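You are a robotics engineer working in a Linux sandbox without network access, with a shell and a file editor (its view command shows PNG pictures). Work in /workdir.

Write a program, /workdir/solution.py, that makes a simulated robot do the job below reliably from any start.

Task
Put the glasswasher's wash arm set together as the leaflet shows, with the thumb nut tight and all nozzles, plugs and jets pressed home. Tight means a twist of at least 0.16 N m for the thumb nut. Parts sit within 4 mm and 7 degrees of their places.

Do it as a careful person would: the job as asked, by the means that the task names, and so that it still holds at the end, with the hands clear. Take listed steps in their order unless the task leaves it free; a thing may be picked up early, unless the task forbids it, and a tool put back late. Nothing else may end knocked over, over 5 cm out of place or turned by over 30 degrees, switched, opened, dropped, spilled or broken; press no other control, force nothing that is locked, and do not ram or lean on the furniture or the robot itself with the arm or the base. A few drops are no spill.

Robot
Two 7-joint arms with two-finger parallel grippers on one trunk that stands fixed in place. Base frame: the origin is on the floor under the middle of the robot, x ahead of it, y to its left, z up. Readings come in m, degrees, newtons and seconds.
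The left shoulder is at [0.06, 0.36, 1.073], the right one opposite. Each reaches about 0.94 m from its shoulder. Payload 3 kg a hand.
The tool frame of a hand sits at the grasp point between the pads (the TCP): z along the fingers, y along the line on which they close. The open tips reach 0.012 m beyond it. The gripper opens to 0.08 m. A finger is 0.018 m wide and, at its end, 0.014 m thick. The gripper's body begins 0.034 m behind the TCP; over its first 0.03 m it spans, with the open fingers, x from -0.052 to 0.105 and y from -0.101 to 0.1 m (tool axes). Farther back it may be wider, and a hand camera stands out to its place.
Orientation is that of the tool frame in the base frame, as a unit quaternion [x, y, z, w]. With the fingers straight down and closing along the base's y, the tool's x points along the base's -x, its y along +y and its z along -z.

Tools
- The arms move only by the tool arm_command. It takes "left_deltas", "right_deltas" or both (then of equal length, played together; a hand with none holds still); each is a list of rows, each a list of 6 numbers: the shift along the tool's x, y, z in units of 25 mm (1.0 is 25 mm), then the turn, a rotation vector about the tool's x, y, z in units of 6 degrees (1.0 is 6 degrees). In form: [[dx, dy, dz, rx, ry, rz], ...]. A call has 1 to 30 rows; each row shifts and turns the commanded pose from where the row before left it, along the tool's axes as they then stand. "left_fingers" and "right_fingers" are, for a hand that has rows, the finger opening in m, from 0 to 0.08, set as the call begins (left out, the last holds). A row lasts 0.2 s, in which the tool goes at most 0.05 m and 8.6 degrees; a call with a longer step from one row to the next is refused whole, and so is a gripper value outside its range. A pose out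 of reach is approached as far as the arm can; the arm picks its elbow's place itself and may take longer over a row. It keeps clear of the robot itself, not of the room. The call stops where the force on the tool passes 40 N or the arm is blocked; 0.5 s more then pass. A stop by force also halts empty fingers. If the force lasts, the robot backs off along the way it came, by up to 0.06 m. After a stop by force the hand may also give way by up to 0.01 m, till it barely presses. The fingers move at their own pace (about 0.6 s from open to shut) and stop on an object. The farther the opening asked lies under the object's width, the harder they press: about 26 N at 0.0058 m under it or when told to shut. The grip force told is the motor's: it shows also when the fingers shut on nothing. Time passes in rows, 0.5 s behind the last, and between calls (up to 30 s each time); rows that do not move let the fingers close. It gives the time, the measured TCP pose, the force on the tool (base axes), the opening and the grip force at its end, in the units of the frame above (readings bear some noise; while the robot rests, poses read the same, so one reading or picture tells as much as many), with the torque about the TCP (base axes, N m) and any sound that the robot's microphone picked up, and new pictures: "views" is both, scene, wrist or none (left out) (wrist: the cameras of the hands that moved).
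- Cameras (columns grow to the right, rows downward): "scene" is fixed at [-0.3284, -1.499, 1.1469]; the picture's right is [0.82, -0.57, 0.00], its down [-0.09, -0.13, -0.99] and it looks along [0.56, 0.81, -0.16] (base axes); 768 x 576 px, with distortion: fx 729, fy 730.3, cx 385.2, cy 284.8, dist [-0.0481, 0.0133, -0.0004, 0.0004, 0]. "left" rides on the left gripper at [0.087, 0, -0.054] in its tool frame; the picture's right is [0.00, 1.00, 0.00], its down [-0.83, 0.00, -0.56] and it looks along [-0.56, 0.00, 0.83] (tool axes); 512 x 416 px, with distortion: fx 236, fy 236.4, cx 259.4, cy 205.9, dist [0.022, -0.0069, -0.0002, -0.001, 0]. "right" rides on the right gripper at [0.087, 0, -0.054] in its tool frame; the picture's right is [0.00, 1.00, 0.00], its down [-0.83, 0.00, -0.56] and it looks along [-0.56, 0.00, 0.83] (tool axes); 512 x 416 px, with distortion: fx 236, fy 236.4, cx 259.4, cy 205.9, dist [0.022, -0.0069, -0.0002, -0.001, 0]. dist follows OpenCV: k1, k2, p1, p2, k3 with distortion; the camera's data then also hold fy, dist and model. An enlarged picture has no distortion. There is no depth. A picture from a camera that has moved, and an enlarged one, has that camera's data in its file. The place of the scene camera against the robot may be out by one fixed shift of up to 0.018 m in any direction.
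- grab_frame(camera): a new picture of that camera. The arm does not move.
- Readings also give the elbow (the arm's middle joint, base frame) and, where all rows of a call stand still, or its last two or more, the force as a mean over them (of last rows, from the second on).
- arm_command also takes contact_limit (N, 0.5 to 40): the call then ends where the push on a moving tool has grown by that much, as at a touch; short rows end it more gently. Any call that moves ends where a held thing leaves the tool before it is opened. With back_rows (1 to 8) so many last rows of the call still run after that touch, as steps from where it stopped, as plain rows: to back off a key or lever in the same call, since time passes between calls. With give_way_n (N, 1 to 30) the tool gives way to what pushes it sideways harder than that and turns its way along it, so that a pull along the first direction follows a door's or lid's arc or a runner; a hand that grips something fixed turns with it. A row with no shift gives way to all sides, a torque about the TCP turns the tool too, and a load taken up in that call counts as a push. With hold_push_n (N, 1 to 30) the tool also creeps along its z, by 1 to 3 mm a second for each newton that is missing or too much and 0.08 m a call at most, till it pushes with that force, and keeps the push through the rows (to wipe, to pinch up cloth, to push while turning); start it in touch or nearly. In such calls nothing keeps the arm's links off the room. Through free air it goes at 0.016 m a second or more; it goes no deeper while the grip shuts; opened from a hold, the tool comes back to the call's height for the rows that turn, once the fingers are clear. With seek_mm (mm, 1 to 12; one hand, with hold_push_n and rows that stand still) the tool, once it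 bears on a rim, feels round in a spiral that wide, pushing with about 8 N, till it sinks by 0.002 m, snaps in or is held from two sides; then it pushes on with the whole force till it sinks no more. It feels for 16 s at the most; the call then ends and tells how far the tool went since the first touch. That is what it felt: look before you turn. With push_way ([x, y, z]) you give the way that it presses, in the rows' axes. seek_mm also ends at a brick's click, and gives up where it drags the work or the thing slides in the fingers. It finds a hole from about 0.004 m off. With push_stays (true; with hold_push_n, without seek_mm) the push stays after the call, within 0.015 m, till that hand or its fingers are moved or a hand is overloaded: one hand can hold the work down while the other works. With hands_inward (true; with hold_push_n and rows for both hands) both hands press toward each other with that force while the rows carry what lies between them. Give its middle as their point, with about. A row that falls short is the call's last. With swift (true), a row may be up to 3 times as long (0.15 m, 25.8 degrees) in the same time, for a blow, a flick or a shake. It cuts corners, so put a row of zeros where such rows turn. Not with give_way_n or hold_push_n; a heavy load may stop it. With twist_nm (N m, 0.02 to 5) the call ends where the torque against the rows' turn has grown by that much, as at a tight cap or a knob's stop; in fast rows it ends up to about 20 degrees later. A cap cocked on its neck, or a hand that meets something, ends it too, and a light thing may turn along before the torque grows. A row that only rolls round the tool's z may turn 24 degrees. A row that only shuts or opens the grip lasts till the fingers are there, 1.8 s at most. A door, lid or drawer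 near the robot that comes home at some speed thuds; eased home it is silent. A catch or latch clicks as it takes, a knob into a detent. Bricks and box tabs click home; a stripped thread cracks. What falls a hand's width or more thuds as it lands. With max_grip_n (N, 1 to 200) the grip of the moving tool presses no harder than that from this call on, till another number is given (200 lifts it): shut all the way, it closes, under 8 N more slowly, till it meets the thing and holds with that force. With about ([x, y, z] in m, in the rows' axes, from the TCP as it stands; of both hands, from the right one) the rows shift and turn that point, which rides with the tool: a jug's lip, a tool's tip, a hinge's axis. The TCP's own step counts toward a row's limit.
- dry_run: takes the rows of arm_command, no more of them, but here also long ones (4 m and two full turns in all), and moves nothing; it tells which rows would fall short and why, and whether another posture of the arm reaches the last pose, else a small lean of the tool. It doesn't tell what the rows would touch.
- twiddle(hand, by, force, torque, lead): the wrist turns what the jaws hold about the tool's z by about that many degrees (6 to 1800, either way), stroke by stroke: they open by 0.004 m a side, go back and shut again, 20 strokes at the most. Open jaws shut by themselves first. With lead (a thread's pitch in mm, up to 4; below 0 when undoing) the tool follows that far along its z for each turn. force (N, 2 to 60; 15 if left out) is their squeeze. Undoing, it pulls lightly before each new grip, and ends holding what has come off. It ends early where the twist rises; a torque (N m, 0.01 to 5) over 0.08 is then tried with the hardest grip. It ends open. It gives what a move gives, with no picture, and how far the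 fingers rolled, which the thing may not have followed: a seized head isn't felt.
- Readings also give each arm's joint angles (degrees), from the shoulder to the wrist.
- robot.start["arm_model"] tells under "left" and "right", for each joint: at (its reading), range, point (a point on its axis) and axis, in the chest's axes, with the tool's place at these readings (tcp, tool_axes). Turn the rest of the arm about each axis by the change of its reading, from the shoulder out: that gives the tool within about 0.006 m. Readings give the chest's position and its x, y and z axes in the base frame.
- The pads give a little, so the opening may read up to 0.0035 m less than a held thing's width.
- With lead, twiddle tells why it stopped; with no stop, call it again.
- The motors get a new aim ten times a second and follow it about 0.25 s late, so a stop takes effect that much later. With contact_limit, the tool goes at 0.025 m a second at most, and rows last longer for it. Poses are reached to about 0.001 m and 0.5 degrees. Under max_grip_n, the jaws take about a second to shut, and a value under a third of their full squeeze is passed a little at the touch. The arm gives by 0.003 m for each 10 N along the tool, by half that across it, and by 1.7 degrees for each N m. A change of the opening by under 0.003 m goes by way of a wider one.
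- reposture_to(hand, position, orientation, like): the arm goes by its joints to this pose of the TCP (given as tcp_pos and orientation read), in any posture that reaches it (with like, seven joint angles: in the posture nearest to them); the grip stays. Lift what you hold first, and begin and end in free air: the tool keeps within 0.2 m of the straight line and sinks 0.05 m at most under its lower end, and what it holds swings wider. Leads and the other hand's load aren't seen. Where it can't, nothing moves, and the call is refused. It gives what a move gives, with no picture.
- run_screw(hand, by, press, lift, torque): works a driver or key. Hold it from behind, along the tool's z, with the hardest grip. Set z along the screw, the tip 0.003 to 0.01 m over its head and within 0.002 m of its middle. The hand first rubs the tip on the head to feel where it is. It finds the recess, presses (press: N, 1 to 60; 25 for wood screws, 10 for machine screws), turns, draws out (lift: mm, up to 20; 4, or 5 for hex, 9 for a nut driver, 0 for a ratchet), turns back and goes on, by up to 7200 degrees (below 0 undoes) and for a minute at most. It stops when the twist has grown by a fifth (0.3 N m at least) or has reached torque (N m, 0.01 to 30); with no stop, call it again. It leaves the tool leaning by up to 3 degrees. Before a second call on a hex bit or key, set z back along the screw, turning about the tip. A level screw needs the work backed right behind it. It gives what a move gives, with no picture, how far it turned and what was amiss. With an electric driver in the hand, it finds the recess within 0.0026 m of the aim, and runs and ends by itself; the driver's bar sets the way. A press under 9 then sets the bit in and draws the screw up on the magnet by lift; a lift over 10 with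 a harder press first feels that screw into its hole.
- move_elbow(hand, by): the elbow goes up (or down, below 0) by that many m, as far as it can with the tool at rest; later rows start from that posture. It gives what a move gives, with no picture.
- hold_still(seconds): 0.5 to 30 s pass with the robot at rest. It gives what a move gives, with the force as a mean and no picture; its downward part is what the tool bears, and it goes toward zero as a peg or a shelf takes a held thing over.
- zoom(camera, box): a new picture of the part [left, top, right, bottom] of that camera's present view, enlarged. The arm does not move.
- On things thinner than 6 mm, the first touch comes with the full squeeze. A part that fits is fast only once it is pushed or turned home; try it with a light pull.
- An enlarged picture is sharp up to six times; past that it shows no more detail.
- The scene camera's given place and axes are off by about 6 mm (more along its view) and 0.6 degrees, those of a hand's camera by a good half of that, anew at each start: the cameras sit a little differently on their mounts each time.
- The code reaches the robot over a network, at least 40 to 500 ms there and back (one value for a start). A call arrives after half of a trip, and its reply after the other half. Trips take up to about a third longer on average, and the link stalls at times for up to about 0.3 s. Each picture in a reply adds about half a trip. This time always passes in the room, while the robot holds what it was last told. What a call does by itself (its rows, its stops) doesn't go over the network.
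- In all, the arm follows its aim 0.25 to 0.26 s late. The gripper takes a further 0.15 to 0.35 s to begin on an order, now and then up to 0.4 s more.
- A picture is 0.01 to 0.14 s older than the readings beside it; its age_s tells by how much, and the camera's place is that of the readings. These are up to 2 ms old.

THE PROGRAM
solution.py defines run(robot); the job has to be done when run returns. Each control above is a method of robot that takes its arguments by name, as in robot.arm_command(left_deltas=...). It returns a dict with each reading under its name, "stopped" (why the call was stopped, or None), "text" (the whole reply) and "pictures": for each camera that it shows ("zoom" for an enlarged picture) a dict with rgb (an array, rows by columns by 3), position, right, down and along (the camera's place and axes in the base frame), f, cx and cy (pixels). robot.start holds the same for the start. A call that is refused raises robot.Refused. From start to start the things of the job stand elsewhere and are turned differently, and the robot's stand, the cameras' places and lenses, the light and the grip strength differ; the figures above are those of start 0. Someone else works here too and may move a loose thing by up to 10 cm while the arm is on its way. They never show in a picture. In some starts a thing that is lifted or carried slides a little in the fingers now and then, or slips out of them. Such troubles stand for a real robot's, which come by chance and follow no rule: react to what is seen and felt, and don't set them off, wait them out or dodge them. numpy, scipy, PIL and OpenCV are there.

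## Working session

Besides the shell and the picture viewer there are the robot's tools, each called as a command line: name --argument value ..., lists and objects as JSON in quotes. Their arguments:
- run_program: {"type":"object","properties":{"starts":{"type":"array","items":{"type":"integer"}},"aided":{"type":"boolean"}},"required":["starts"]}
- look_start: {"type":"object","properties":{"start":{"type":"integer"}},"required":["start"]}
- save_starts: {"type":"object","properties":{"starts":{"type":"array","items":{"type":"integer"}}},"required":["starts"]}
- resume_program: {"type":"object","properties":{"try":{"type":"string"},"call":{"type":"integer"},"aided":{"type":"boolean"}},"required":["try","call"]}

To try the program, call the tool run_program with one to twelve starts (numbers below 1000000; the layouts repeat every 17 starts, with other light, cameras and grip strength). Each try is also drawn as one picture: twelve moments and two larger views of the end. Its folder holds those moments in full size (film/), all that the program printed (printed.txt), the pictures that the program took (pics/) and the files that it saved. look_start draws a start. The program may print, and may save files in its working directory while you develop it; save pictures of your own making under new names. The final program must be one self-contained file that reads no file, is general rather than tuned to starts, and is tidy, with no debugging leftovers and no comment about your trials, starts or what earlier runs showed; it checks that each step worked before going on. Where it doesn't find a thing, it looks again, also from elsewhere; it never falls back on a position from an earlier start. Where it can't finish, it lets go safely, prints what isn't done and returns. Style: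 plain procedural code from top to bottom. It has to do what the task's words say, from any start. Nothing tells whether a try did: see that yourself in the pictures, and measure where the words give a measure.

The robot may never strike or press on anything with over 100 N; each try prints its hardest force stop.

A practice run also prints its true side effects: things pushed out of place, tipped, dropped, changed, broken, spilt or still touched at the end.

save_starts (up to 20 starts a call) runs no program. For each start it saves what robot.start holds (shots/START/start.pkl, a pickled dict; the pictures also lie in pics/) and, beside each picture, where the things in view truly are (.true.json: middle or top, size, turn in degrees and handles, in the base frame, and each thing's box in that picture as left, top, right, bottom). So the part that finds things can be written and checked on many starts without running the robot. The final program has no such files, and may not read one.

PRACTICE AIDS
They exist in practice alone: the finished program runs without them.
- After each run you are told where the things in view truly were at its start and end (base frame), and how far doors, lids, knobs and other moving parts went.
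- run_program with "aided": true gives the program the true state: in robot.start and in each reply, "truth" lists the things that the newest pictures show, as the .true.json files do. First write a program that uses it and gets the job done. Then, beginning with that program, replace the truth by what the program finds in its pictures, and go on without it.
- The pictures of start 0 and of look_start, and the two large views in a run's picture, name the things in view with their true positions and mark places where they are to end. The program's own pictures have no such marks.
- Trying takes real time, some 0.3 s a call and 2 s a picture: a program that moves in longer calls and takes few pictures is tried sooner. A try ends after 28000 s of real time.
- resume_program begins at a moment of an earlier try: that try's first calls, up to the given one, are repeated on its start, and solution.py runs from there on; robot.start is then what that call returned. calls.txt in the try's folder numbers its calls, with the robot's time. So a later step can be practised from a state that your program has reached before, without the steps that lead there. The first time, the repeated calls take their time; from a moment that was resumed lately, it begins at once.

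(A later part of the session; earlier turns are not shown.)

```bash
cd /workdir; cat src/70_plan.py src/80_handle.py
```

```text
# ---------------------------------------------------------------- choosing how to take and to fit a part

# How high (mm) the fingertips stay above the underside of a part that stands upright.
TIPS = {"strainer": 12, "ring": 1.8, "wash arm": 4, "rinse arm": 3, "nut": 15, "nozzle": 13, "plug": 13, "jet": 12}
# The parts that may be let go above their seat, with a cost for each metre that they then have to fall.
DROP_COSTS = {"strainer": 250, "ring": 30}
YAWS = range(0, 360, 15)
FLIP = pose(rotation=turn([1, 0, 0], 180))
NUT_START_TURN = 225
SPARE_OPENING = 9 * MM
TOPPLE_OPENING = 60 * MM


def roll_of(place):
    """How far an arm is rolled about its length."""
    return np.degrees(np.arctan2(place[2, 1], place[2, 2]))


def on_its_side(thing):
    return thing["kind"] in ARMS and abs(roll_of(thing["place"])) > 55


def span(thing, tool):
    """How wide a thing is between the fingers of a hand at this pose."""
    return np.ptp(apply(inverse(tool) @ thing["place"], skin(thing["kind"]))[:, 1])


def pinch(over, rotation, tips):
    """The tool pose with the middle of the pads over this point and the fingertips' lowest corner at this height."""
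    middle = tips + 9 * MM * (abs(rotation[2, 0]) + abs(rotation[2, 2]))
    return pose(np.array([over[0], over[1], middle]) - 3 * MM * rotation[:, 2], rotation)


def flat_arm_grasps(arm):
    """Ways to grip an arm beside its bore, so that the bore is in sight of the camera."""
    ways = []
    for yaw, pitch, aside, rise in itertools.product((0, 180), (0, -12, 10), (0.03, 0.042), (0, 3 * MM)):
        tool = arm["place"] @ pinch(aside * level(yaw), hand_rotation(yaw, pitch), TIPS[arm["kind"]] * MM + rise)
        ways.append((abs(pitch) / 15 + 30 * (aside - 0.03) + 100 * rise, [tool]))
    return ways


def rolled_arm_grasps(arm):
    """Ways to grip an arm that leans on something or lies on its side. The hand may lean along with it."""
    axis, roll = arm["place"][:3, 0], roll_of(arm["place"])
    leans = (0,) if on_its_side(arm) else (15, 8, 0)
    ways = []
    for lean, depth, aside, yaw in itertools.product(leans, (4, 2, -0.5, -3), (0, -0.03, 0.03, -0.06, 0.06), (0, 180)):
        frame = pose(middle_of(arm) + aside * axis, turn(axis, lean * np.sign(roll)))
        tool = frame @ pinch(0 * UP, hand_rotation(bearing(axis) + yaw), -depth * MM)
        raised = off_floor(tool, span(arm, tool) + SPARE_OPENING)
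        ways.append((10 * abs(aside) + (4 - depth + distance(raised, tool) / MM) ** 2 / 8, [raised]))
    return ways


def upright_grasps(thing, pitches):
    """Ways to grip a part that stands. A lifted gaze costs more, as the camera then sees the part edge-on."""
    tips = TIPS[thing["kind"]] * MM
    return [((pitch / 22) ** 2 + max(pitch, 0) / 8 + 400 * rise,
             [thing["place"] @ pinch(0 * UP, hand_rotation(yaw, pitch), tips + rise) for yaw in YAWS])
            for rise in (0, 3 * MM) for pitch in pitches]


def upside_down_grasps(thing):
    """Ways to grip a part that stands on its head. Leaning ones allow it to be laid on its side."""
    crown = thing["place"] @ pose(bounds(thing["kind"])[1, 2] * UP) @ FLIP
    return [(100 * tips + 6 * (pitch == 0), [crown @ pinch(0 * UP, hand_rotation(yaw, pitch), tips) for yaw in YAWS])
            for pitch in (-45, 28, 0) for tips in (2 * MM, 5 * MM)]


def leaning_grasps(peg):
    """Ways to grip a lying peg's head with the hand leaning so far that the peg can be turned upright."""
    head = apply(peg["place"], UP * (stem_of(peg["kind"]) + 11 * MM))
    return [(cost, [pinch(head, hand_rotation(bearing(peg["place"][:3, 2]) + yaw, pitch), floor_at(head) + 1.2 * MM)])
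            for cost, yaw, pitch in ((0, 0, -45), (0.5, 180, 27))]


def lying_grasps(thing):
    """Ways to get a lying part out of a tight spot: across it, askew or end to end, and off its middle or high up."""
    kind, axis, middle = thing["kind"], thing["place"][:3, 2], middle_of(thing)
    floor = floor_at(middle)
    leans = ((0, 0), (-20, 0), (0, -10), (0, 10))
    shifts = ((0, 0), (0, -3.5), (0, 3.5), (-4, 0), (4, 0))
    ways = []
    for skew, (pitch, roll), shift, tips in itertools.product((0, 90, -25, 25), leans, shifts, (1.2, 4.5, 8.8)):
        cost = np.hypot(*shift) / 4 + abs(roll) / 10 + (skew != 0) + 12 * (tips * MM / width_of(kind)) ** 3
        for yaw in bearing(axis) + skew + np.array([0, 180]):
            over = middle + 4 * MM * axis * (skew != 90) + turn(UP, yaw)[:, :2] @ shift * MM
            tool = pinch(over, hand_rotation(yaw, pitch, roll), floor + tips * MM)
            ways.append((cost, [off_floor(tool, width_of(kind) + SPARE_OPENING) if roll else tool]))
    return sorted(ways, key=first)


def grasps(thing, direct):
    """Ways to grip a thing, as (cost, tool poses that hold it alike). From a direct one it can be fitted at once."""
    kind, rest = thing["kind"], attitude(thing["place"])
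    if kind in ARMS and abs(roll_of(thing["place"])) < 20:
        return flat_arm_grasps(thing)
    if kind in ARMS:
        return [] if direct else rolled_arm_grasps(thing)
    if rest == "lying":
        return (leaning_grasps(thing) if kind in PEGS else []) + ([] if direct else lying_grasps(thing))
    if rest == "upside down" and kind in (*PEGS, "nut"):
        return [] if direct else upside_down_grasps(thing)
    return upright_grasps(thing, [0] if direct and kind == "nut" else [0, 12, -12, 24, -24, -36, -47])


def open_seats(kind, any_hole):
    """Where the next part of this kind may go, as (cost, what it goes on, pose). Inner holes are filled first."""
    if kind in PEGS:
        holes = [(distance(seat, arm["place"]), arm, seat) for arm, seat in empty_holes(kind)]
        return [(0, arm, seat) for radius, arm, seat in holes if any_hole or radius < holes[0][0] + 0.01]
    hub = things_of("hub")[0]
    height = [z for name, z in STACK if name == kind][len(mounted(kind))]
    seat = shifted(hub["place"], height * MM * UP)
    if kind == "wash arm":
        return [(spread_cost(seat, yaw), hub, pose(seat[:3, 3], turn(UP, yaw))) for yaw in range(0, 180, 15)]
    if kind == "rinse arm":
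        wash = mounted("wash arm")[0]
        return [(0, wash, pose(seat[:3, 3], wash["place"][:3, :3] @ turn(UP, 90)))]
    return [(0, hub, seat)]


def spread_cost(seat, yaw):
    """A cost for having the wash arm at this bearing: its ends should be alike in reach and not hang over loose parts."""
    place = pose(seat[:3, 3], turn(UP, yaw))
    reach = abs(level(yaw) @ unit((seat[:3, 3] - shoulder("right")) * [1, 1, 0]))
    covered = 0
    for thing in bench["things"]:
        if thing["kind"] in (*PEGS, "ring", "nut") and not thing.get("on"):
            x, y = np.abs(apply(inverse(place), thing["place"][:3, 3])[:2])
            covered += min(np.hypot(max(x - 0.146, 0), y), np.hypot(x, max(y - 0.122, 0))) < 0.055
    return 4 * reach ** 2 + 0.4 * covered + crowding(gap(bounds("wash arm")[None], place, bench["leaflet"]), 0.02)


def release_lift(thing, seat):
    """How far above its seat a part must be let go, lest the spindle meet the palm."""
    spindle = skin("spindle") + [*seat[:2, 3], bench["table"]]
    tool, lift = seat @ inverse(thing["in hand"]), 0.0
    while thing["kind"] in DROP_COSTS and gap(HAND_BODY, shifted(tool, lift * UP), spindle) < 3.5 * MM:
        lift += 2 * MM
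    return lift


def view_cost(hand, tool, seat, arm, points):
    """A cost for the view of a hole: it is best along the arm, and nothing should stand in the way."""
    hole, eye = seat[:3, 3] + 0.011 * UP, camera_at(hand, shifted(tool, 0.012 * UP))[:3, 3]
    sight = np.array([[(-1 * MM, -1 * MM, 0.012), (1 * MM, 1 * MM, np.linalg.norm(eye - hole))]])
    above = points[points[:, 2] > hole[2]]
    blocked = gap(sight, pose(hole, turn_between(UP, eye - hole)), above) < 1 * MM
    return 1.5 * (tool[:3, 1] @ arm["place"][:3, 0]) ** 2 + 3 * blocked


def fit_to_mount(thing):
    """Whether a part is held square enough to be brought to its seat."""
    kind, axes = thing["kind"], thing["in hand"][:3, :3]
    if thing.get("askew") or (kind in ARMS and abs(axes[1, 2]) > np.sin(np.radians(5))):
        return False
    return angle_between(axes[:, 2], -UP) < (4 if kind == "nut" else 68 if kind in PEGS else 50)


def best_seat(hand, thing, points, bound=np.inf):
    """The easiest seat for a part held like this, as (cost, what it goes on, the part's pose there)."""
    kind, grip = thing["kind"], inverse(thing["in hand"])
    sideways = angle_between(thing["in hand"][:3, 2], -UP) > 40
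    options = []
    for cost, base, seat in open_seats(kind, sideways) if fit_to_mount(thing) else ():
        lift = 0.013 if kind == "nut" else 3.5 * MM if sideways and kind in PEGS else release_lift(thing, seat)
        if kind in DROP_COSTS:
            cost += DROP_COSTS[kind] * lift
            points = points[np.linalg.norm(points[:, :2] - seat[:2, 3], axis=1) > 8 * MM]
        for spin in (0, 180) if kind in ARMS else YAWS:
            place = seat @ pose(rotation=turn(UP, spin))
            tool = shifted(place @ grip, lift * UP)
            turned = strain(hand, tool @ pose(rotation=turn(UP, NUT_START_TURN))) / 4 if kind == "nut" else 0
            if kind != "nut" or 85 < twist(hand, tool) < 135:
                options.append((cost + turned + strain(hand, tool), cost + turned, base, place, tool))
    best = (np.inf, None, None)
    for least, cost, base, place, tool in sorted(options, key=first):
        if least >= min(best[0], bound):
            break
        cost += effort(hand, tool, width_of(kind) + 6 * MM, points, min(best[0], bound) - cost)
        if kind in PEGS and cost < best[0]:
            cost += view_cost(hand, tool, place, base, points)
        best = min(best, (cost, base, place), key=first)
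    return best


def best_grasp(thing, direct):
    """The easiest grip of a loose thing, as (cost, hand, tool pose). A direct one also reckons with fitting it."""
    points = obstacles(but=thing)
    best = (np.inf, None, None)
    for (cost, tools), hand in itertools.product(grasps(thing, direct), HANDS):
        if cost < best[0]:
            more, tool = easiest(hand, tools, span(thing, tools[0]) + SPARE_OPENING, points, best[0] - cost)
            cost += more
            if direct and cost < best[0]:
                held = {**thing, "in hand": inverse(tool) @ thing["place"]}
                cost += best_seat(hand, held, points, best[0] - cost)[0]
            best = min(best, (cost, hand, tool), key=first)
    return best


def best_spin(planner):
    """The planner's best result, and by how many degrees the mounted arms should be turned first to get it."""
    best, chosen = planner(), 0
    best_cost = best[0]
    for wash in mounted("wash arm"):
        home = wash["place"]
        for spin in (25, -25, 50, -50, 80, -80):
            bother = 3 + abs(spin) / 80
            put_at(wash, home @ pose(rotation=turn(UP, spin)))
            if best_cost > bother + 2 and gap(bounds("wash arm")[None], wash["place"], bench["leaflet"]) > 8 * MM:
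                plan = planner()
                if plan[0] + bother < best_cost:
                    best, best_cost, chosen = plan, plan[0] + bother, spin
        put_at(wash, home)
    return best, chosen


def best_topple(arm):
    """The easiest way to tip an arm from its side onto its back with one pad, as (cost, hand, first pose, last pose)."""
    kind, place, middle, points = arm["kind"], arm["place"], middle_of(arm), obstacles(but=arm)
    away = -unit(place[:3, 2] * [1, 1, 0])
    flat = rested(kind, middle + section_of(kind).mean() * away, rolled(kind, place, -roll_of(place))[:3, :3])
    room = gap(bounds(kind)[None], flat, points) * lies_on_table(kind, flat)
    over = middle + (TOPPLE_OPENING / 2 - section_of(kind)[1] / 2 - 5 * MM) * away
    best = (np.inf, None, None, None)
    for hand, yaw in itertools.product(HANDS, (0, 180)):
        start = pinch(over, hand_rotation(bearing(place[:3, 0]) + yaw), middle[2] + 4.5 * MM)
        end = shifted(start, 0.025 * away + 0.009 * UP)
        cost = crowding(room, 0.015) + sum(effort(hand, tool, TOPPLE_OPENING, points) for tool in (start, end))
        best = min(best, (cost, hand, start, end), key=first)
    return best


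def lies_on_table(kind, place):
    return on_table(apply(place, corners_of(bounds(kind)[None])), 0.025).all()


def laying_pitch(thing):
    """The hand's pitch for putting its load down, and the direction (tool frame) that will point up once that rests."""
    axes = thing["in hand"][:3, :3]
    if thing["kind"] in ARMS:
        upward = axes[:, 2] if abs(axes[1, 2]) < 0.82 else -np.sign(axes[2, 1]) * axes[:, 1]
        return -wrap(np.degrees(np.arctan2(axes[2, 0], axes[0, 0])), 180), upward
    upright = np.degrees(np.arctan2(-axes[0, 2], -axes[2, 2])) if abs(axes[1, 2]) < 0.7 else 0
    pitch = upright if -52 < upright < 34 or thing["kind"] in DROP_COSTS else upright - 90 * np.sign(upright)
    return np.clip(pitch, -47, 30), hand_rotation(0, pitch)[2]


def retake_cost(thing, points, bound):
    """A cost for the next thing to be done with a part that rests like this."""
    if on_its_side(thing):
        return best_topple(thing)[0]
    return min((cost + easiest(hand, tools, width_of(thing["kind"]) + SPARE_OPENING, points, bound)[0]
                for cost, tools in grasps(thing, True) for hand in HANDS), default=0)


def best_resting_place(hand, thing):
    """Where to put a part down so that it can be taken up again to be fitted, as (tool pose, the part's pose)."""
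    kind, points, width = thing["kind"], obstacles(), opening(hand) + SPARE_OPENING
    pitch, upward = laying_pitch(thing)
    best = (np.inf, None, None)
    for spot_cost, spot in free_spots(tcp(hand)[:3, 3])[:150]:
        if spot_cost + 1.5 > best[0]:
            break
        for yaw in range(0, 360, 30):
            rotation = hand_rotation(yaw, pitch)
            held = rotation @ thing["in hand"][:3, :3]
            tool = off_floor(rested(kind, spot, held) @ inverse(thing["in hand"]), width)
            cost = spot_cost + effort(hand, tool, width, points, best[0] - spot_cost, thing)
            place = rested(kind, spot, turn_between(rotation @ upward, UP) @ held)
            if cost < best[0] and lies_on_table(kind, place):
                cost += retake_cost({"kind": kind, "place": place}, points, best[0] - cost)
                best = min(best, (cost, tool, place), key=first)
    if best[1] is None:
        raise Trouble(f"there is no room to put the {kind} down")
    return best[1:]


# ---------------------------------------------------------------- taking parts up and putting them down

def outline_points(kind, place):
    """The points of a part that a picture of it should take in. Of an arm, that is its middle."""
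    return apply(place, corners_of(np.clip(bounds(kind), -0.065, 0.065)[None]))


def held_place(hand):
    return tcp(hand) @ load_of(hand)["in hand"]


def hole_support(kind, place, views):
    return edge_support(dict(SHAPES[kind], lines=[]), place, views)


def examine_turned(thing, view):
    """The pose of a loose part other than an arm, and the support for it."""
    kind, expected, middle = thing["kind"], thing["place"], middle_of(thing)
    starts, spread, blockers = [(0.0, expected)], (6, 6, 0), others_near(thing)
    if kind in PEGS or attitude(expected) != "upright":
        seen = patches(view, kind, [other for other in standing() if other.get("on")])
        patch = min(seen, key=lambda patch: np.linalg.norm(patch["point"] - middle), default=None)
        if patch is None or np.linalg.norm(patch["point"] - middle) > 0.03:
            lose(thing)
        poses, spread = resting_poses(kind, [patch]), (2, 2, 0)
        starts = [entry for entry in poses if attitude(entry[1]) != "lying"]
        starts += [entry for entry in poses if attitude(entry[1]) == "lying"][:3]
    fits = []
    for agreement, start in starts:
        swivel = 8 * (attitude(start) == "lying")
        place, support = fit(SHAPES[kind], start, [view], spread, (0, 0, swivel), blockers=blockers)
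        fits.append((support + agreement + 0.08 * (start[:3, 2] @ expected[:3, 2]), place, support))
    _, place, support = max(fits, key=first)
    leaning, better = fit(SHAPES[kind], place, [view], (2, 2, 3), (11, 11, 0), blockers=blockers)
    return (leaning, better) if better > support + 0.12 else (place, support)


def examine(thing, views):
    """Finds how a loose thing really rests, from close views. Tells whether that is much as expected."""
    kind, expected = thing["kind"], thing["place"]
    if kind in ARMS:
        shift = (6, 6, 1.5 if thing.get("inspected") else 6)
        axes = turn(UP, bearing(expected[:3, 0]))
        place, support = fit(SHAPES[kind], expected, views, shift, (8, 2.5, 2.5), axes, others_near(thing))
        seen = support > 0.55 and (on_its_side(thing) or hole_support(kind, place, views) > 0.3)
    else:
        place, support = examine_turned(thing, views[0])
        seen = support > 0.4
    if not seen or (support < 0.7 and colour_match(kind, place, views[0]) < 0.8):
        lose(thing)
    thing["place"] = place
    return distance(place, expected) < 8 * MM and angle_between(place[:3, 2], expected[:3, 2]) < 15


def inspect_side(arm):
    """Looks across an arm that lies on its side, to see which way its holes face."""
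    kind, middle, points = arm["kind"], middle_of(arm), obstacles()
    views = []
    for side in (-90, 90):
        tools = [pose(middle + 0.09 * UP, hand_rotation(bearing(arm["place"][:3, 0]) + side + skew, pitch))
                 for pitch in (0, 15, -15) for skew in (0, -20, 20)]
        cost, tool, hand = min(((*easiest(hand, tools, 0.08, points), hand) for hand in HANDS), key=first)
        if np.isfinite(cost):
            travel(hand, tool, 0.08)
            views.append(look(hand, apply(arm["place"], [[-0.11, 0, 0], [0.11, 0, 0]])))
    if not views:
        raise Trouble(f"the {kind} is out of reach")
    flat = rolled(kind, arm["place"], -roll_of(arm["place"]))
    fits = []
    for roll in (90, -90, 35, -35):
        start = rested(kind, middle, rolled(kind, flat, roll)[:3, :3])
        place, support = fit(SHAPES[kind], start, views, (7, 7, 3), (8, 2, 2), flat[:3, :3])
        holes = hole_support(kind, place, views)
        fits.append((support + 0.5 * (holes - 0.4) * (holes > 0), place))
    sure, arm["place"] = max(fits, key=first)
    arm["inspected"] = True
    if sure < 0.5:
        lose(arm)


def descend(hand, tool):
    """Lowers the open fingers round a thing."""
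    ease_down(hand, tool, (30, 24))
    for pace, limit in ((6, 5), (2, 4)):
        move(hand, tool, pace=pace * MM, rest=1, contact_limit=limit)
        if tcp(hand)[2, 3] < tool[2, 3] + 3.5 * MM:
            return
    fail_at(hand, tool, "the fingers met something on their way down")


def topple(arm):
    """Tips an arm that lies on its side onto its back, so that its holes face up."""
    _, hand, start, end = best_topple(arm)
    was = arm["place"]
    travel(hand, shifted(start, 0.055 * UP), TOPPLE_OPENING)
    examine(arm, [look(hand, outline_points(arm["kind"], was), 0.018)])
    start, end = (shifted(tool, (arm["place"] - was)[:3, 3] * [1, 1, 0]) for tool in (start, end))
    descend(hand, start)
    move(hand, end, pace=2 * MM, rest=2, contact_limit=6)
    lift_hand(hand, 0.05)
    forget(arm)
    survey()


def clamped(thing, tool):
    """Where the flat pads bring a thing as they shut: midway between them, with its axis along them."""
    across, middle = tool[:3, 1], middle_of(thing)
    axis = thing["place"][:3, 0 if thing["kind"] in ARMS else 2]
    squared = turn_between(axis, axis - across * (axis @ across) * (abs(axis @ across) < 0.6))
    return pose(middle + across * ((tool[:3, 3] - middle) @ across), squared) @ shifted(thing["place"], -middle)


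def take(hand, thing, tool):
    """Looks at a thing from above the planned grip, and takes it up if it rests as expected."""
    kind, was = thing["kind"], thing["place"]
    travel(hand, shifted(tool, 0.055 * UP), span(thing, tool) + SPARE_OPENING)
    views = [look(hand, outline_points(kind, was), 0.018)]
    if not examine(thing, views):
        return
    planned = shifted(tool, (thing["place"] - was)[:3, 3])
    options = [option for _, tools in grasps(thing, False) for option in tools]
    tool = min(options, key=lambda option: np.linalg.norm((option - planned)[:3] * [1, 1, 1, 20]))
    cramped = np.isinf(effort(hand, tool, span(thing, tool) + SPARE_OPENING, obstacles(but=thing)))
    if cramped and distance(thing["place"], was) > 3 * MM:
        return
    descend(hand, tool)
    if kind in ARMS:
        examine(thing, views + [look(hand, outline_points(kind, thing["place"]))])
    grip = set_fingers(hand, 0)
    view = look(hand, outline_points(kind, thing["place"]), 6 * MM)
    spreads = ((0.7, 1, 0.7), (10, 0.7, 1.5)) if kind in ARMS else ((1.5, 0.8, 0.4), 2)
    axes = turn(UP, bearing(view["tool"][:3, 1]) - 90)
    place, support = fit(SHAPES[kind], clamped(thing, view["tool"]), [view], *spreads, axes)
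    if not 0.7 * min(span(thing, tool), width_of(kind)) < grip < span(thing, tool) + 3 * MM:
        let_go(hand)
        forget(thing)
        fail_at(hand, tool, f"the fingers did not get hold of the {kind}")
    thing.update({"held": hand, "grip": grip, "in hand": inverse(view["tool"]) @ place, "support": support})
    lift_hand(hand, 0.035 if place[2, 3] < bench["table"] + 0.03 else 0.07)
    check_hold(hand)


def look_with_load(hand, points, margin=8 * MM):
    """A view of the hand's load and these points. Notes it if the load has slid in the fingers."""
    check_hold(hand)
    thing = load_of(hand)
    view = look(hand, np.vstack([outline_points(thing["kind"], held_place(hand)), points]), margin)
    shape, start = view["in front"].pop()
    place, support = fit(shape, start, [view], 0.4, (0.3, 0.7, 0.3), view["tool"][:3, :3])
    if support < thing["support"] - 0.1:
        slid, better = fit(shape, start, [view], (6, 0.5, 8), (3, 20, 1), view["tool"][:3, :3])
        if better > support + 0.1:
            place, thing["support"] = slid, better
    thing["in hand"] = inverse(view["tool"]) @ place
    view["in front"].append((shape, place))
    return view


def let_go(hand, lift=0.06):
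    """Opens the fingers a little and lifts the hand."""
    move(hand, rig["aim"][hand], rest=1, fingers=opening(hand) + SPARE_OPENING)
    if load_of(hand):
        load_of(hand)["held"] = None
    lift_hand(hand, lift)


def put_down(hand):
    """Puts the hand's load on a free spot, turned as near as may be to the way it is wanted."""
    check_hold(hand)
    thing = load_of(hand)
    tool, place = best_resting_place(hand, thing)
    travel(hand, shifted(tool, 0.04 * UP))
    move(hand, shifted(tool, 8 * MM * UP), pace=8 * MM, contact_limit=6)
    move(hand, shifted(tool, -2 * MM * UP), pace=1 * MM, rest=1, contact_limit=2.5)
    thing.update(place=place, moves=thing.get("moves", 0) + 1, askew=False)
    let_go(hand)


def withdraw():
    """Lifts the hands clear and puts down what they hold. A load that is held fast is left where it is."""
    for hand in HANDS:
        thing = load_of(hand)
        low = tcp(hand)[2, 3] < bench["table"] + 0.15
        if low and "force" in str(lift_hand(hand, 0.05, contact_limit=12)) and thing:
            let_go(hand)
            forget(thing)
    for hand in filter(load_of, HANDS):
        put_down(hand)


def track_arm(hand, arm, point):
    """Looks at a mounted arm round this point, notes how far it has turned and returns its pose."""
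    view = look_with_load(hand, [point], 0.04) if load_of(hand) else look(hand, [point], 0.045)
    return follow_arm(arm, view, 12, 2)


def spin_arms(degrees):
    """Turns the mounted arms on the spindle, with one of them loose between the open fingers."""
    wash, points = mounted("wash arm")[0], obstacles()
    home = wash["place"]
    shares = np.linspace(0, 1, int(abs(degrees) / 5) + 2)
    spins = [home @ pose(rotation=turn(UP, share * degrees)) @ inverse(home) for share in shares]
    best = (np.inf, None, None, None)
    free_hands = [hand for hand in HANDS if not load_of(hand)]
    for arm, hand in itertools.product([wash, *mounted("rinse arm")], free_hands):
        radius, tips = (0.113, 0.005) if arm is wash else (0.083, 0.004)
        for end, facing, pitch in itertools.product((0, 180), (0, 180), (0, 15, -15)):
            tools = [spin @ arm["place"] @ pinch(radius * level(end), hand_rotation(facing, pitch), tips) for spin in spins]
            cost = abs(pitch) / 15 + max(strain(hand, tool) for tool in tools)
            cost += effort(hand, tools[0], width_of(arm["kind"]) + SPARE_OPENING, points, best[0] - cost)
            best = min(best, (cost, hand, arm, tools), key=first)
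    cost, hand, arm, tools = best
    if not np.isfinite(cost):
        raise Trouble("the arms cannot be turned")
    travel(hand, shifted(tools[0], 0.05 * UP), width_of(arm["kind"]) + SPARE_OPENING)
    track_arm(hand, arm, tools[0][:3, 3])
    tools = [wash["place"] @ inverse(home) @ tool for tool in tools]
    descend(hand, tools[0])
    set_fingers(hand, width_of(arm["kind"]) + 3 * MM)
    stopped = move(hand, *tools[1:], rest=3)
    let_go(hand)
    if stopped:
        fail_at(hand, tools[0], "the hand was stopped while turning the arms")
    put_at(wash, wash["place"] @ pose(rotation=turn(UP, degrees)))
    track_arm(hand, arm, tools[-1][:3, 3])
```

```bash
cd /workdir; cat src/35_shapes.py src/50_room.py; cat dev/devlog.py
```

```text
# ---------------------------------------------------------------- the shapes of things (mm)

def make_shape(profile=(), rims=(), lines=(), boxes=(), holes=()):
    """A shape in its own frame: z is up and the origin is in the middle of its underside.

    profile: (radius, z) of a turned body; boxes: (low corner, high corner); holes: (x, radius, floor z).
    Its visible edges are the profile's outline, rims (x, radius, z) and lines (one end, other end).
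    """
    parts = {"profile": profile, "rims": rims, "lines": lines, "boxes": boxes, "holes": holes}
    return {name: np.array(value, float) * MM for name, value in parts.items()}


def on_both_fingers(points, width):
    one = np.array(points) + [0, width / 2 / MM, 0]
    return np.concatenate([one, one * [1, -1, 1]])


def finger_blocks(width):
    """Boxes round the two fingers (tool frame) when they are this far apart."""
    blocks = [[(-9.5, -1, -7.5), (9.5, 15, 12)], [(-10.5, 8, -15), (10.5, 21, -7)], [(-11, 11, -34), (11, 27, -15)]]
    return np.sort(on_both_fingers(blocks, width), axis=1)


def fingers_shape(width):
    """The two fingers, with the edges of theirs that the hand's camera sees."""
    edges = [[(6.50, -1.26, 10.59), (6.51, 8.06, 10.84)], [(9.11, 9.41, 6.17), (9.11, 9.47, -6.02)],
             [(8.55, 8.00, -6.87), (-8.55, 7.99, -6.90)], [(-9.30, 7.59, -6.10), (-9.30, 0.50, -5.91)],
             [(-8.86, 0.22, -5.83), (-8.64, 0.05, -0.27)], [(-8.92, 8.41, -7.32), (-10.05, 16.38, -21.19)],
             [(9.05, 16.10, -7.34), (10.42, 23.65, -20.71)]]
    return make_shape(lines=on_both_fingers(edges, width), boxes=finger_blocks(width))


def turned_shape(profile, rims, bore=None):
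    return make_shape(profile, [(0, radius, z) for radius, z in rims], holes=[(0, bore, -1)] if bore else ())


def peg_shape(stem, shoulder, head, crown, height, dot=None):
    """A head on a stem, given by their radii and the heights where the head begins and ends."""
    profile = [(stem - 1.2, 0), (stem, 1.2), (stem, shoulder), (head, shoulder + 0.01), (head, height - 3), (crown, height)]
    return turned_shape(profile, profile[:2] + profile[3:] + ([(dot, height)] if dot else []))


def bar_shape(length, width, height, holes, saddle=False):
    """An arm along x. Its holes are (distance from the middle, radius) on either side of the bore."""
    low, high = (-length / 2, -width / 2, 0), (length / 2, width / 2, height)
    corners = [np.where(choice, high, low) for choice in itertools.product((0, 1), repeat=3)]
    lines = [(corners[i], corners[i + k]) for i in range(8) for k in (1, 2, 4) if not i & k]
    boxes = [(low, high)]
    for side in (-1, 1) if saddle else ():
        cheek = [(11.7 * side, 16.01), (11.7 * side, 22.7), (15.8 * side, 27.2), (16.4 * side, 27.2), (16.4 * side, 16.01)]
        lines += [((x, -12, z), (x, 12, z)) for x, z in cheek[:2] + cheek[3:]]
        lines += [((a[0], y, a[1]), (b[0], y, b[1])) for y in (-12, 12) for a, b in zip(cheek, cheek[1:])]
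        boxes += [np.sort([(inner * side, -12, 16), (16.4 * side, 12, top)], axis=0) for inner, top in ((11.7, 22.7), (14.8, 25.8))]
    holes = [(0, 7.4, -1)] + [(side * x, radius, 4) for side in (-1, 1) for x, radius in holes]
    return make_shape(rims=[(x, radius, height) for x, radius, _ in holes], lines=lines, boxes=boxes, holes=holes)


SPINDLE = [(7, 34.01), (7, 79), (5.7, 81), (3.7, 81.01), (3.7, 92.6), (2.95, 94)]
SHAPES = {
    "hub": turned_shape([(78, 0), (78, 3), (71.5, 12), (20.3, 12.01), (20.3, 30), (18, 34), *SPINDLE],
                        [(78, 3), (71.5, 12), (20.3, 12.02), (18, 34), (7, 34.02), (5.7, 81), (2.95, 94)]),
    "spindle": turned_shape(SPINDLE, [(5.7, 81), (2.95, 94)]),
    "strainer": turned_shape([(28.8, 0), (28.8, 20)], [(28.8, 0), (28.8, 20), (22.7, 20)], 20.6),
    "ring": turned_shape([(14.9, 0), (14.9, 8)], [(14.9, 0), (14.9, 8), (7.45, 7)], 7.45),
    "wash arm": bar_shape(292, 32, 16, [(40, 4.7), (69, 4.7), (98, 4.7), (130, 7.15)], saddle=True),
    "rinse arm": bar_shape(244, 21.6, 14, [(58, 3.8), (108, 3.8)]),
    "nut": turned_shape([(10.8, 0), (10.8, 16), (16.6, 16.01), (16.6, 25.8), (14.5, 28)],
                        [(10.8, 0), (16.6, 16.02), (16.6, 25.8), (14.5, 28)]),
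    "nozzle": peg_shape(4.5, 10, 7.5, 5.7, 25, 2.95),
    "plug": peg_shape(6.9, 10, 11, 9.4, 23),
    "jet": peg_shape(3.5, 9, 6.1, 4.1, 23, 1.15),
}
COUNTS = {"hub": 1, "wash arm": 1, "rinse arm": 1, "strainer": 1, "nozzle": 6, "plug": 2, "jet": 4, "nut": 1, "ring": 2}
PEGS = ("nozzle", "plug", "jet")
ARMS = ("wash arm", "rinse arm")

# The leaflet: what goes on the spindle, with the height of its seat, and then which holes of which arm the pegs take.
STACK = (("strainer", 12), ("ring", 34), ("wash arm", 42), ("rinse arm", 58), ("ring", 72), ("nut", 81))
HOLES = {"nozzle": ("wash arm", (40, 69, 98)), "plug": ("wash arm", (130,)), "jet": ("rinse arm", (58, 108))}
BOSS_TOP = 34 * MM
SPINDLE_SHOULDER = 81 * MM
SPINDLE_TOP = 94 * MM


# ---------------------------------------------------------------- keeping clear of things

# The palm, the box on its back, the camera's strut, the camera, the flange and the wrist (tool frame).
HAND_BODY = np.array([[(-20, -101, -105), (20, 101, -34)], [(-52, -18, -80), (-20, 18, -43)],
                      [(20, -8, -100), (75, 8, -60)], [(72, -15, -82), (105, 15, -46)],
                      [(-52, -98, -150), (52, 98, -100)], [(-66, -66, -280), (66, 66, -150)]]) * MM
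TRAY_HALF = np.array([165, 135]) * MM
TRAY_FLOOR = 4 * MM
TRAY_RIM = 11 * MM
TRAY = make_shape(lines=[*[((-150, y, 11), (150, y, 11)) for y in (-135, 135)],
                         *[((x, -120, 11), (x, 120, 11)) for x in (-165, 165)]])


def box_skin(low, high, spacing=5 * MM):
    """Points on the faces of a box."""
    counts = np.ceil((np.subtract(high, low)) / spacing).astype(int) + 1
    grid = np.stack(np.meshgrid(*map(np.linspace, low, high, counts)), axis=-1).reshape(-1, 3)
    return grid[(np.isclose(grid, low) | np.isclose(grid, high)).any(axis=1)]


def circle(radius, z, spacing=4 * MM):
    angles = np.linspace(0, 2 * np.pi, int(2 * np.pi * radius / spacing) + 4, endpoint=False)
    return np.column_stack([radius * np.cos(angles), radius * np.sin(angles), np.full(len(angles), z)])


def skin(kind):
    """Points on the surface of a part, in its own frame."""
    shape = SHAPES[kind]
    if "skin" not in shape:
        points = [box_skin(low, high, 6 * MM) for low, high in shape["boxes"]]
        for a, b in zip(shape["profile"], shape["profile"][1:]):
            points += [circle(*ring) for ring in np.linspace(b, a, int(np.linalg.norm(b - a) / (7 * MM)) + 1, False)]
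        shape["skin"] = np.vstack(points + [circle(*ring) for ring in shape["profile"][:1]])
    return shape["skin"]


def bounds(kind):
    return np.array([skin(kind).min(axis=0), skin(kind).max(axis=0)])


def width_of(kind):
    return 2 * bounds(kind)[1, 1]


def section_of(kind):
    """An arm's width and height, without its saddle."""
    return SHAPES[kind]["boxes"][0, 1, 1:] * [2, 1]


def stem_of(kind):
    return SHAPES[kind]["profile"][2, 1]


def middle_of(thing):
    return apply(thing["place"], bounds(thing["kind"]).mean(axis=0))


def furnish(trays):
    """Notes the trays, with their rims, ribs and sockets, and the leaflet that stands behind them."""
    table = np.mean([tray[2, 3] for tray in trays.values()])
    trays = {side: pose([*tray[:2, 3], table], tray[:3, :3]) for side, tray in trays.items()}
    across = trays["left"][:3, 3] - trays["right"][:3, 3]
    station = pose(trays["right"][:3, 3] + across / 2, turn(UP, bearing(across) - 90))
    rim = box_skin((*-TRAY_HALF, 0), (*TRAY_HALF, 4 * MM), 4 * MM)
    rim = rim[(np.abs(rim[:, :2]) > TRAY_HALF - 6 * MM).any(axis=1) & (rim[:, 2] > 0)] + [0, 0, 8 * MM]
    ribs = [box_skin(np.array([x - 4, near, 12]) * MM, np.array([x + 4, far, 12]) * MM)
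            for x in (-85, 85) for near, far in ((-8, 31), (59, 109))]
    sockets = [circle((11 if abs(x + y) == 180 else 8.5) * MM, 16 * MM) + np.array([x, y, 0]) * MM
               for x in (-105, -35, 35, 105) for y in (-75, 0, 75)]
    sheet = box_skin((0, -0.213, 0), (0, 0.213, 0.305), 0.012) @ turn([0, 1, 0], 30).T
    foot = box_skin((0, -0.213, 6 * MM), (0.19, 0.213, 6 * MM), 0.012)
    bench.update(station=station, trays=trays, table=table)
    bench["leaflet"] = apply(station, np.vstack([sheet, foot]) + [TRAY_HALF[0], 0, 0])
    bench["fixed"] = np.vstack([apply(trays["left"], np.vstack([rim, *ribs])),
                                apply(trays["right"], np.vstack([rim, *sockets])), bench["leaflet"]])


def floor_at(points):
    """The height of the table, the tray or the hub's foot under these points."""
    height = np.zeros(np.shape(points)[:-1])
    for tray in bench["trays"].values():
        height[(np.abs(apply(inverse(tray), points)[..., :2]) < TRAY_HALF).all(axis=-1)] = TRAY_FLOOR
    for hub in things_of("hub"):
        height[np.linalg.norm(apply(inverse(hub["place"]), points)[..., :2], axis=-1) < 73 * MM] = 12 * MM
    return bench["table"] + height


def things_of(kind):
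    return [thing for thing in bench["things"] if thing["kind"] == kind]


def put_at(thing, place):
    """Notes a thing's new place. What is mounted on it goes along."""
    change = place @ inverse(thing["place"])
    thing["place"] = place
    for other in bench["things"]:
        if other.get("on") is thing:
            put_at(other, change @ other["place"])


def loose(kind):
    return [thing for thing in things_of(kind) if not thing.get("on") and not thing.get("held")]


def mounted(kind):
    return [thing for thing in things_of(kind) if thing.get("on")]


def load_of(hand):
    return next((thing for thing in bench["things"] if thing.get("held") == hand), None)


def standing(but=None):
    """All things that are not in a hand."""
    return [thing for thing in bench["things"] if thing is not but and not thing.get("held")]


def forget(thing):
    bench["things"] = [other for other in bench["things"] if other is not thing]


def lose(thing):
    """Gives up a thing that is not where it should be, so that the next survey looks for it."""
    forget(thing)
    raise Trouble(f"the {thing['kind']} is not where it was")


def check_hold(hand):
    """Gives up a load that is no longer between the fingers."""
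    thing = load_of(hand)
    if thing and opening(hand) < 0.6 * thing["grip"]:
        forget(thing)
        raise Trouble(f"the {thing['kind']} has slipped out of the fingers")


def obstacles(but=None):
    """Points on everything that stands on the table."""
    return np.vstack([bench["fixed"]] + [apply(thing["place"], skin(thing["kind"])) for thing in standing(but)])


def gap(boxes, place, points, enough=0.03):
    """The least distance from the points to boxes that stand at this place, or enough if it is more."""
    local = apply(inverse(place), points)
    near = ((local > boxes[:, 0].min(axis=0) - enough) & (local < boxes[:, 1].max(axis=0) + enough)).all(axis=1)
    beyond = np.maximum(boxes[:, 0] - local[near, None], local[near, None] - boxes[:, 1])
    distances = np.linalg.norm(np.maximum(beyond, 0), axis=-1) + np.minimum(beyond.max(axis=-1), 0)
    return distances.min(initial=enough)


def corners_of(boxes):
    return np.vstack([np.where(choice, boxes[:, 1], boxes[:, 0]) for choice in itertools.product((0, 1), repeat=3)])


def floor_gap(tool, boxes):
    corners = apply(tool, corners_of(boxes))
    return (corners[:, 2] - floor_at(corners)).min()


def off_floor(tool, width):
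    """This tool pose, raised as far as the hand needs to clear the floor."""
    lowest = min(floor_gap(tool, HAND_BODY) - 2 * MM, floor_gap(tool, finger_blocks(width)[[0, 3]] * MM) - 0.5 * MM)
    return shifted(tool, max(-lowest, 0) * UP)


def clearances(tool, width, points, load=None):
    """How near the hand's body comes to these points or the table, and how near the fingers and their load come."""
    body = min(floor_gap(tool, HAND_BODY), gap(HAND_BODY, tool, points))
    fingers = gap(finger_blocks(width) * MM, tool, points)
    if load:
        fingers = min(fingers, gap(bounds(load["kind"])[None], tool @ load["in hand"], points))
    return body, fingers


def twist(hand, tool):
    """How far the arm's last joint is from the middle of its range at this pose."""
    return heading(hand, tool) - bearing(tool[:3, 3] - shoulder(hand)) + 45 * SIDE[hand]


def strain(hand, tool):
    """A cost for how awkward this pose is for the arm. It is infinite out of reach."""
    turned, length = abs(twist(hand, tool)) / 150, stretch(hand, tool)
    outward = tool[:2, 2] @ unit((tool[:3, 3] - shoulder(hand))[:2])
    if turned > 1 or length > 0.715 or outward > 0.83:
        return np.inf
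    across = -SIDE[hand] * tool[1, 3]
    excess = np.maximum([(length - 0.66) / 0.04, (length - 0.7) / 0.005, (across - 0.1) / 0.1, (outward - 0.65) / 0.15], 0)
    failures = sum(distance(tool, other) < 0.07 and np.trace(tool[:3, :3].T @ other[:3, :3]) > 2.8
                   for other in rig["failed"][hand])
    return 0.5 * turned ** 2 + turned ** 6 + excess @ excess + 5 * failures


def crowding(room, wanted):
    """A cost for having only this much room. It is infinite where things touch."""
    return np.inf if room < 0.5 * MM else 8 * (max(wanted - room, 0) / wanted) ** 3


def effort(hand, tool, width, points, bound=np.inf, load=None):
    """A cost for coming down to this pose from above. The reckoning ends once it passes the bound."""
    cost = strain(hand, tool)
    for lift, share in ((0, 1), (0.025, 0.2), (0.06, 0.2)):
        if cost >= bound:
            return np.inf
        body, fingers = clearances(shifted(tool, lift * UP), width, points, load)
        cost += share * (crowding(body, 12 * MM) + crowding(fingers, 5 * MM))
    return cost


def easiest(hand, tools, width, points, bound=np.inf):
    """The tool pose of the least effort among these, as (effort, pose)."""
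    best = (np.inf, None)
    for tool in sorted(tools, key=lambda tool: strain(hand, tool)):
        best = min(best, (effort(hand, tool, width, points, min(best[0], bound)), tool), key=first)
    return best


def route(hand, goal, width):
    """The shortest way to the goal that keeps clear of everything, as a list of poses."""
    start, points, load = rig["aim"][hand], obstacles(), load_of(hand)
    wanted = min(0.022, *(min(clearances(end, width, points, load)) - 1 * MM for end in (start, goal)))
    front = bench["station"][0, 3] + 0.03
    ways = []
    for rise, fall, round_front in itertools.product(np.arange(0, 0.25, 0.03), np.arange(0, 0.25, 0.03), (0, 1)):
        way = [shifted(start, rise * UP), shifted(goal, fall * UP), goal]
        if round_front:
            way[1:1] = [shifted(p, [min(front - p[0, 3], 0), 0, 0]) for p in way[:2]]
        ways.append((sum(map(distance, [start] + way, way)) + 0.5 * (rise + fall), way))
    best, most = None, -np.inf
    for _, way in sorted(ways, key=first):
        spare = 0
        for step in path(hand, start, way, 0.025, 10)[1:]:
            near_end = min(distance(step, start), distance(step, goal)) < 0.05
            spare = min(spare, min(clearances(step, width, points, load)) - (wanted if near_end else 0.022),
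                        0.717 - stretch(hand, step))
            if spare <= most:
                break
        if spare > most:
            best, most = way, spare
        if most >= 0:
            break
    return [b for a, b in zip([start] + best, best) if not np.allclose(a, b)] or [goal]


def fail_at(hand, tool, reason):
    """Notes a pose as one to be shunned in later plans, and reports the trouble."""
    rig["failed"][hand].append(tool)
    raise Trouble(reason)


def parking_pose(hand):
    return pose([0.33, 0.47 * SIDE[hand], bench["table"] + 0.33], hand_rotation())


def unwind(hand):
    """Gives the arm a plain posture again, well away from the bench."""
    aside = parking_pose(hand)
    move(hand, *route(hand, aside, opening(hand)), rest=1)
    call("reposture_to", hand=hand, position=[float(v) for v in aside[:3, 3]], orientation=[0.0, 1.0, 0.0, 0.0],
         like=[0, -36, 0, 150, 0, 65, 0])
    rig["aim"][hand] = tcp(hand)


def go(hand, goal, fingers=None):
    """Takes the hand through free air to the goal."""
    if np.abs(rig["reading"][hand + "_joint angles"][0:3:2]).max() > 110:
        unwind(hand)
    stopped = move(hand, *route(hand, goal, max(opening(hand), fingers or 0)), rest=1, fingers=fingers)
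    check_hold(hand)
    if stopped:
        fail_at(hand, goal, f"the {hand} hand was stopped on its way ({stopped})")


def park(hand):
    if distance(rig["aim"][hand], parking_pose(hand)) > 0.02:
        go(hand, parking_pose(hand))


def travel(hand, goal, fingers=None):
    park(OTHER[hand])
    go(hand, goal, fingers)


# ---- dev logging
import pickle as _pk, time as _tm, sys as _sy, traceback as _tb
_LOG=open('log.txt','w'); _REC=open('rec.pkl','wb'); _N=[0]; _V=[0]; _DEPTH=[0]; _TRUTH=[None]
def _fmt(x):
    if isinstance(x,dict) and 'kind' in x: return f"<{x['kind']} {np.round(x['place'][:3,3]*1000,1).tolist()}>"
    if isinstance(x,np.ndarray) and x.shape==(4,4): return f"P{np.round(x[:3,3]*1000,1).tolist()}z{np.round(x[:3,2],3).tolist()}y{bearing(x[:3,0]):.1f}"
    if isinstance(x,np.ndarray): return str(np.round(x,4).tolist()) if x.size<10 else f'arr{x.shape}'
    if isinstance(x,(float,np.floating)): return str(round(float(x),4))
    if isinstance(x,dict): return f"v{x.get('id','?')}"
    if isinstance(x,(list,tuple)): return '('+', '.join(map(_fmt,x[:6]))+')'
    return str(x)
def dbg(*a): print(' '*_DEPTH[0]+' '.join(map(_fmt,a)),file=_LOG,flush=True)
def _rec(**k): _pk.dump(dict(k,n=_N[0]),_REC); _REC.flush()
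_call=call; _CAP=1400; _OVER=[]; _WALL={}; _T0=_tm.time()
class _Stop(Exception): pass
def call(control,**a):
    if _N[0]>_CAP and not _OVER: _OVER.append(1); raise _Stop()
    w0=_tm.time()
    try: r=_call(control,**a)
    except Exception as e:
        dbg('REFUSED',control,e); raise
    _N[0]+=1; _WALL[control]=_WALL.get(control,np.zeros(2))+[1,_tm.time()-w0]
    if r.get('truth'): _TRUTH[0]=r['truth']
    if control in('zoom','grab_frame'): return r
    extra=[l for l in r['text'].split('\n') if not l.startswith(('left_','right_','chest','time_s','left joints','right joints'))]
    hs=[h for h in HANDS if h+'_deltas' in a or a.get('hand')==h] or HANDS
    o=' '.join(f"{k.replace('left_','').replace('right_','').replace('deltas','n')}={len(v) if k.endswith('deltas') else _fmt(v)}" for k,v in a.items())
    s=f"#{_N[0]} t={r.get('time_s')} {control.replace('arm_command','')} {o} "
    if control!='dry_run':
      for h in hs: s+=f"| {h[0]} p{np.round(np.array(r[h+'_tcp_pos'])*1000,1).tolist()} F{r[h+'_ft_force']} T{r[h+'_torque']} w{r[h+'_grip_width']*1000:.1f} g{r[h+'_finger_force']} q{[round(x) for x in r[h+'_joint angles']]}"
    dbg(s, r.get('stopped') or '', *extra)
    return r
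def _keep_view(v):
    if 'id' not in v:
        _V[0]+=1; v['id']=_V[0]
        meta={k:x for k,x in v.items() if k not in('rgb','smooth','edges','hsv','in front')}
        meta['opening']=opening(v['hand']); meta['load']=[(next(k for k in SHAPES if SHAPES[k] is b),q) for b,q in v['in front'][1:]]
        _rec(what='view',view=meta,truth=_TRUTH[0],jpg=cv2.imencode('.jpg',np.clip(v['rgb'],0,255).astype('u1'),[1,96,cv2.IMWRITE_JPEG_SAMPLING_FACTOR,cv2.IMWRITE_JPEG_SAMPLING_FACTOR_444])[1])
    return v
def _wrap_view(f):
    def g(*a,**k): return _keep_view(f(*a,**k))
    return g
look=_wrap_view(look); look_over=_wrap_view(look_over); look_wide=_wrap_view(look_wide)
_fit=fit
def fit(shape,place,views,shift,tilt,axes=np.eye(3),blockers=()):
    p,s=_fit(shape,place,views,shift,tilt,axes,blockers)
    kind=next((k for k in SHAPES if SHAPES[k] is shape),'other'); who=_sy._getframe(1).f_code.co_name
    if who.startswith('<'): who=_sy._getframe(2).f_code.co_name
    ids=[v.get('id') for v in views]
    _rec(what='fit',kind=kind,who=who,start=place,place=p,support=s,ids=ids,shift=shift,tilt=tilt,axes=axes,blockers=[(next((k for k in SHAPES if SHAPES[k] is b),None),q) for b,q in blockers])
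    if not _QUIET[0]:
        t=''
        if _TRUTH[0] and kind!='other':
            m=middle_of(dict(kind=kind,place=p)); c=[x for x in _TRUTH[0] if _NAMES.get(x['name'])==kind and 'centre' in x]
            if c:
                e=min((m-x['centre'] for x in c),key=np.linalg.norm)*1000
                t=f"err{np.round(e,1).tolist()}" if np.linalg.norm(e)<30 else 'err?'
        dbg(f"fit {who} {kind} v{ids} s={s:.2f} d{np.round((p-place)[:3,3]*1000,1).tolist()} r{np.round(rotation_vector(p[:3,:3]@place[:3,:3].T),1).tolist()} {t}")
    return p,s
_NAMES={'spindle hub':'hub','intake strainer':'strainer','bearing ring':'ring','wash arm':'wash arm','rinse arm':'rinse arm','thumb nut':'nut','wash nozzle':'nozzle','flushing plug':'plug','rinse jet':'jet'}
_QUIET=[0]
def _state(tag): _rec(what='state',tag=tag,bench={k:v for k,v in bench.items() if k not in('fixed','leaflet')},rig={k:v for k,v in rig.items() if k not in('robot','reading','lens')},reading={k:v for k,v in rig['reading'].items() if k!='pictures'})
def _trace(name,quiet=False,state=False):
    f=globals()[name]
    def g(*a,**k):
        if state: _state(name)
        if not quiet: dbg('>',name,*a)
        _DEPTH[0]+=1; _QUIET[0]+=quiet; t=_tm.process_time()
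        try: r=f(*a,**k)
        except Trouble as e:
            if not hasattr(e,'seen'): e.seen=1; dbg('!! TROUBLE',name,e)
            raise
        finally: _DEPTH[0]-=1; _QUIET[0]-=quiet
        if r is not None or quiet: dbg('<',name,r if name not in('views_from_above',) else '',f'{_tm.process_time()-t:.1f}s')
        if name=='recognise':
            for th in bench['things']: dbg('  ',th,th['place'][:3,2],'on' if th.get('on') else '')
        return r
    globals()[name]=g
for _n in 'calibrate survey feel_table feel_height measure_hub examine inspect_side take put_down withdraw spin_arms slide_on start_nut tighten_nut insert press_home peg_over_hole press_in peg_height height_over_seat add_part topple twist_past unwind'.split():
    if _n in globals(): _trace(_n,state=_n in('put_down','insert','take','press_home','examine','slide_on','height_over_seat','peg_height','measure_hub','start_nut','topple','spin_arms'))
for _n in 'recognise best_spin best_resting_place'.split(): _trace(_n,quiet=True,state=True)
_run=run
def run(robot):
    try: _run(robot)
    except _Stop: print('dev cap reached')
    except BaseException:
        dbg(_tb.format_exc()); raise
    finally:
        _state('end'); dbg('calls',_N[0],'views',_V[0],'cpu',_tm.process_time(),'wall',_tm.time()-_T0,'rss',__import__('resource').getrusage(0).ru_maxrss//1000,str({k:np.round(v).tolist() for k,v in _WALL.items()}))
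```

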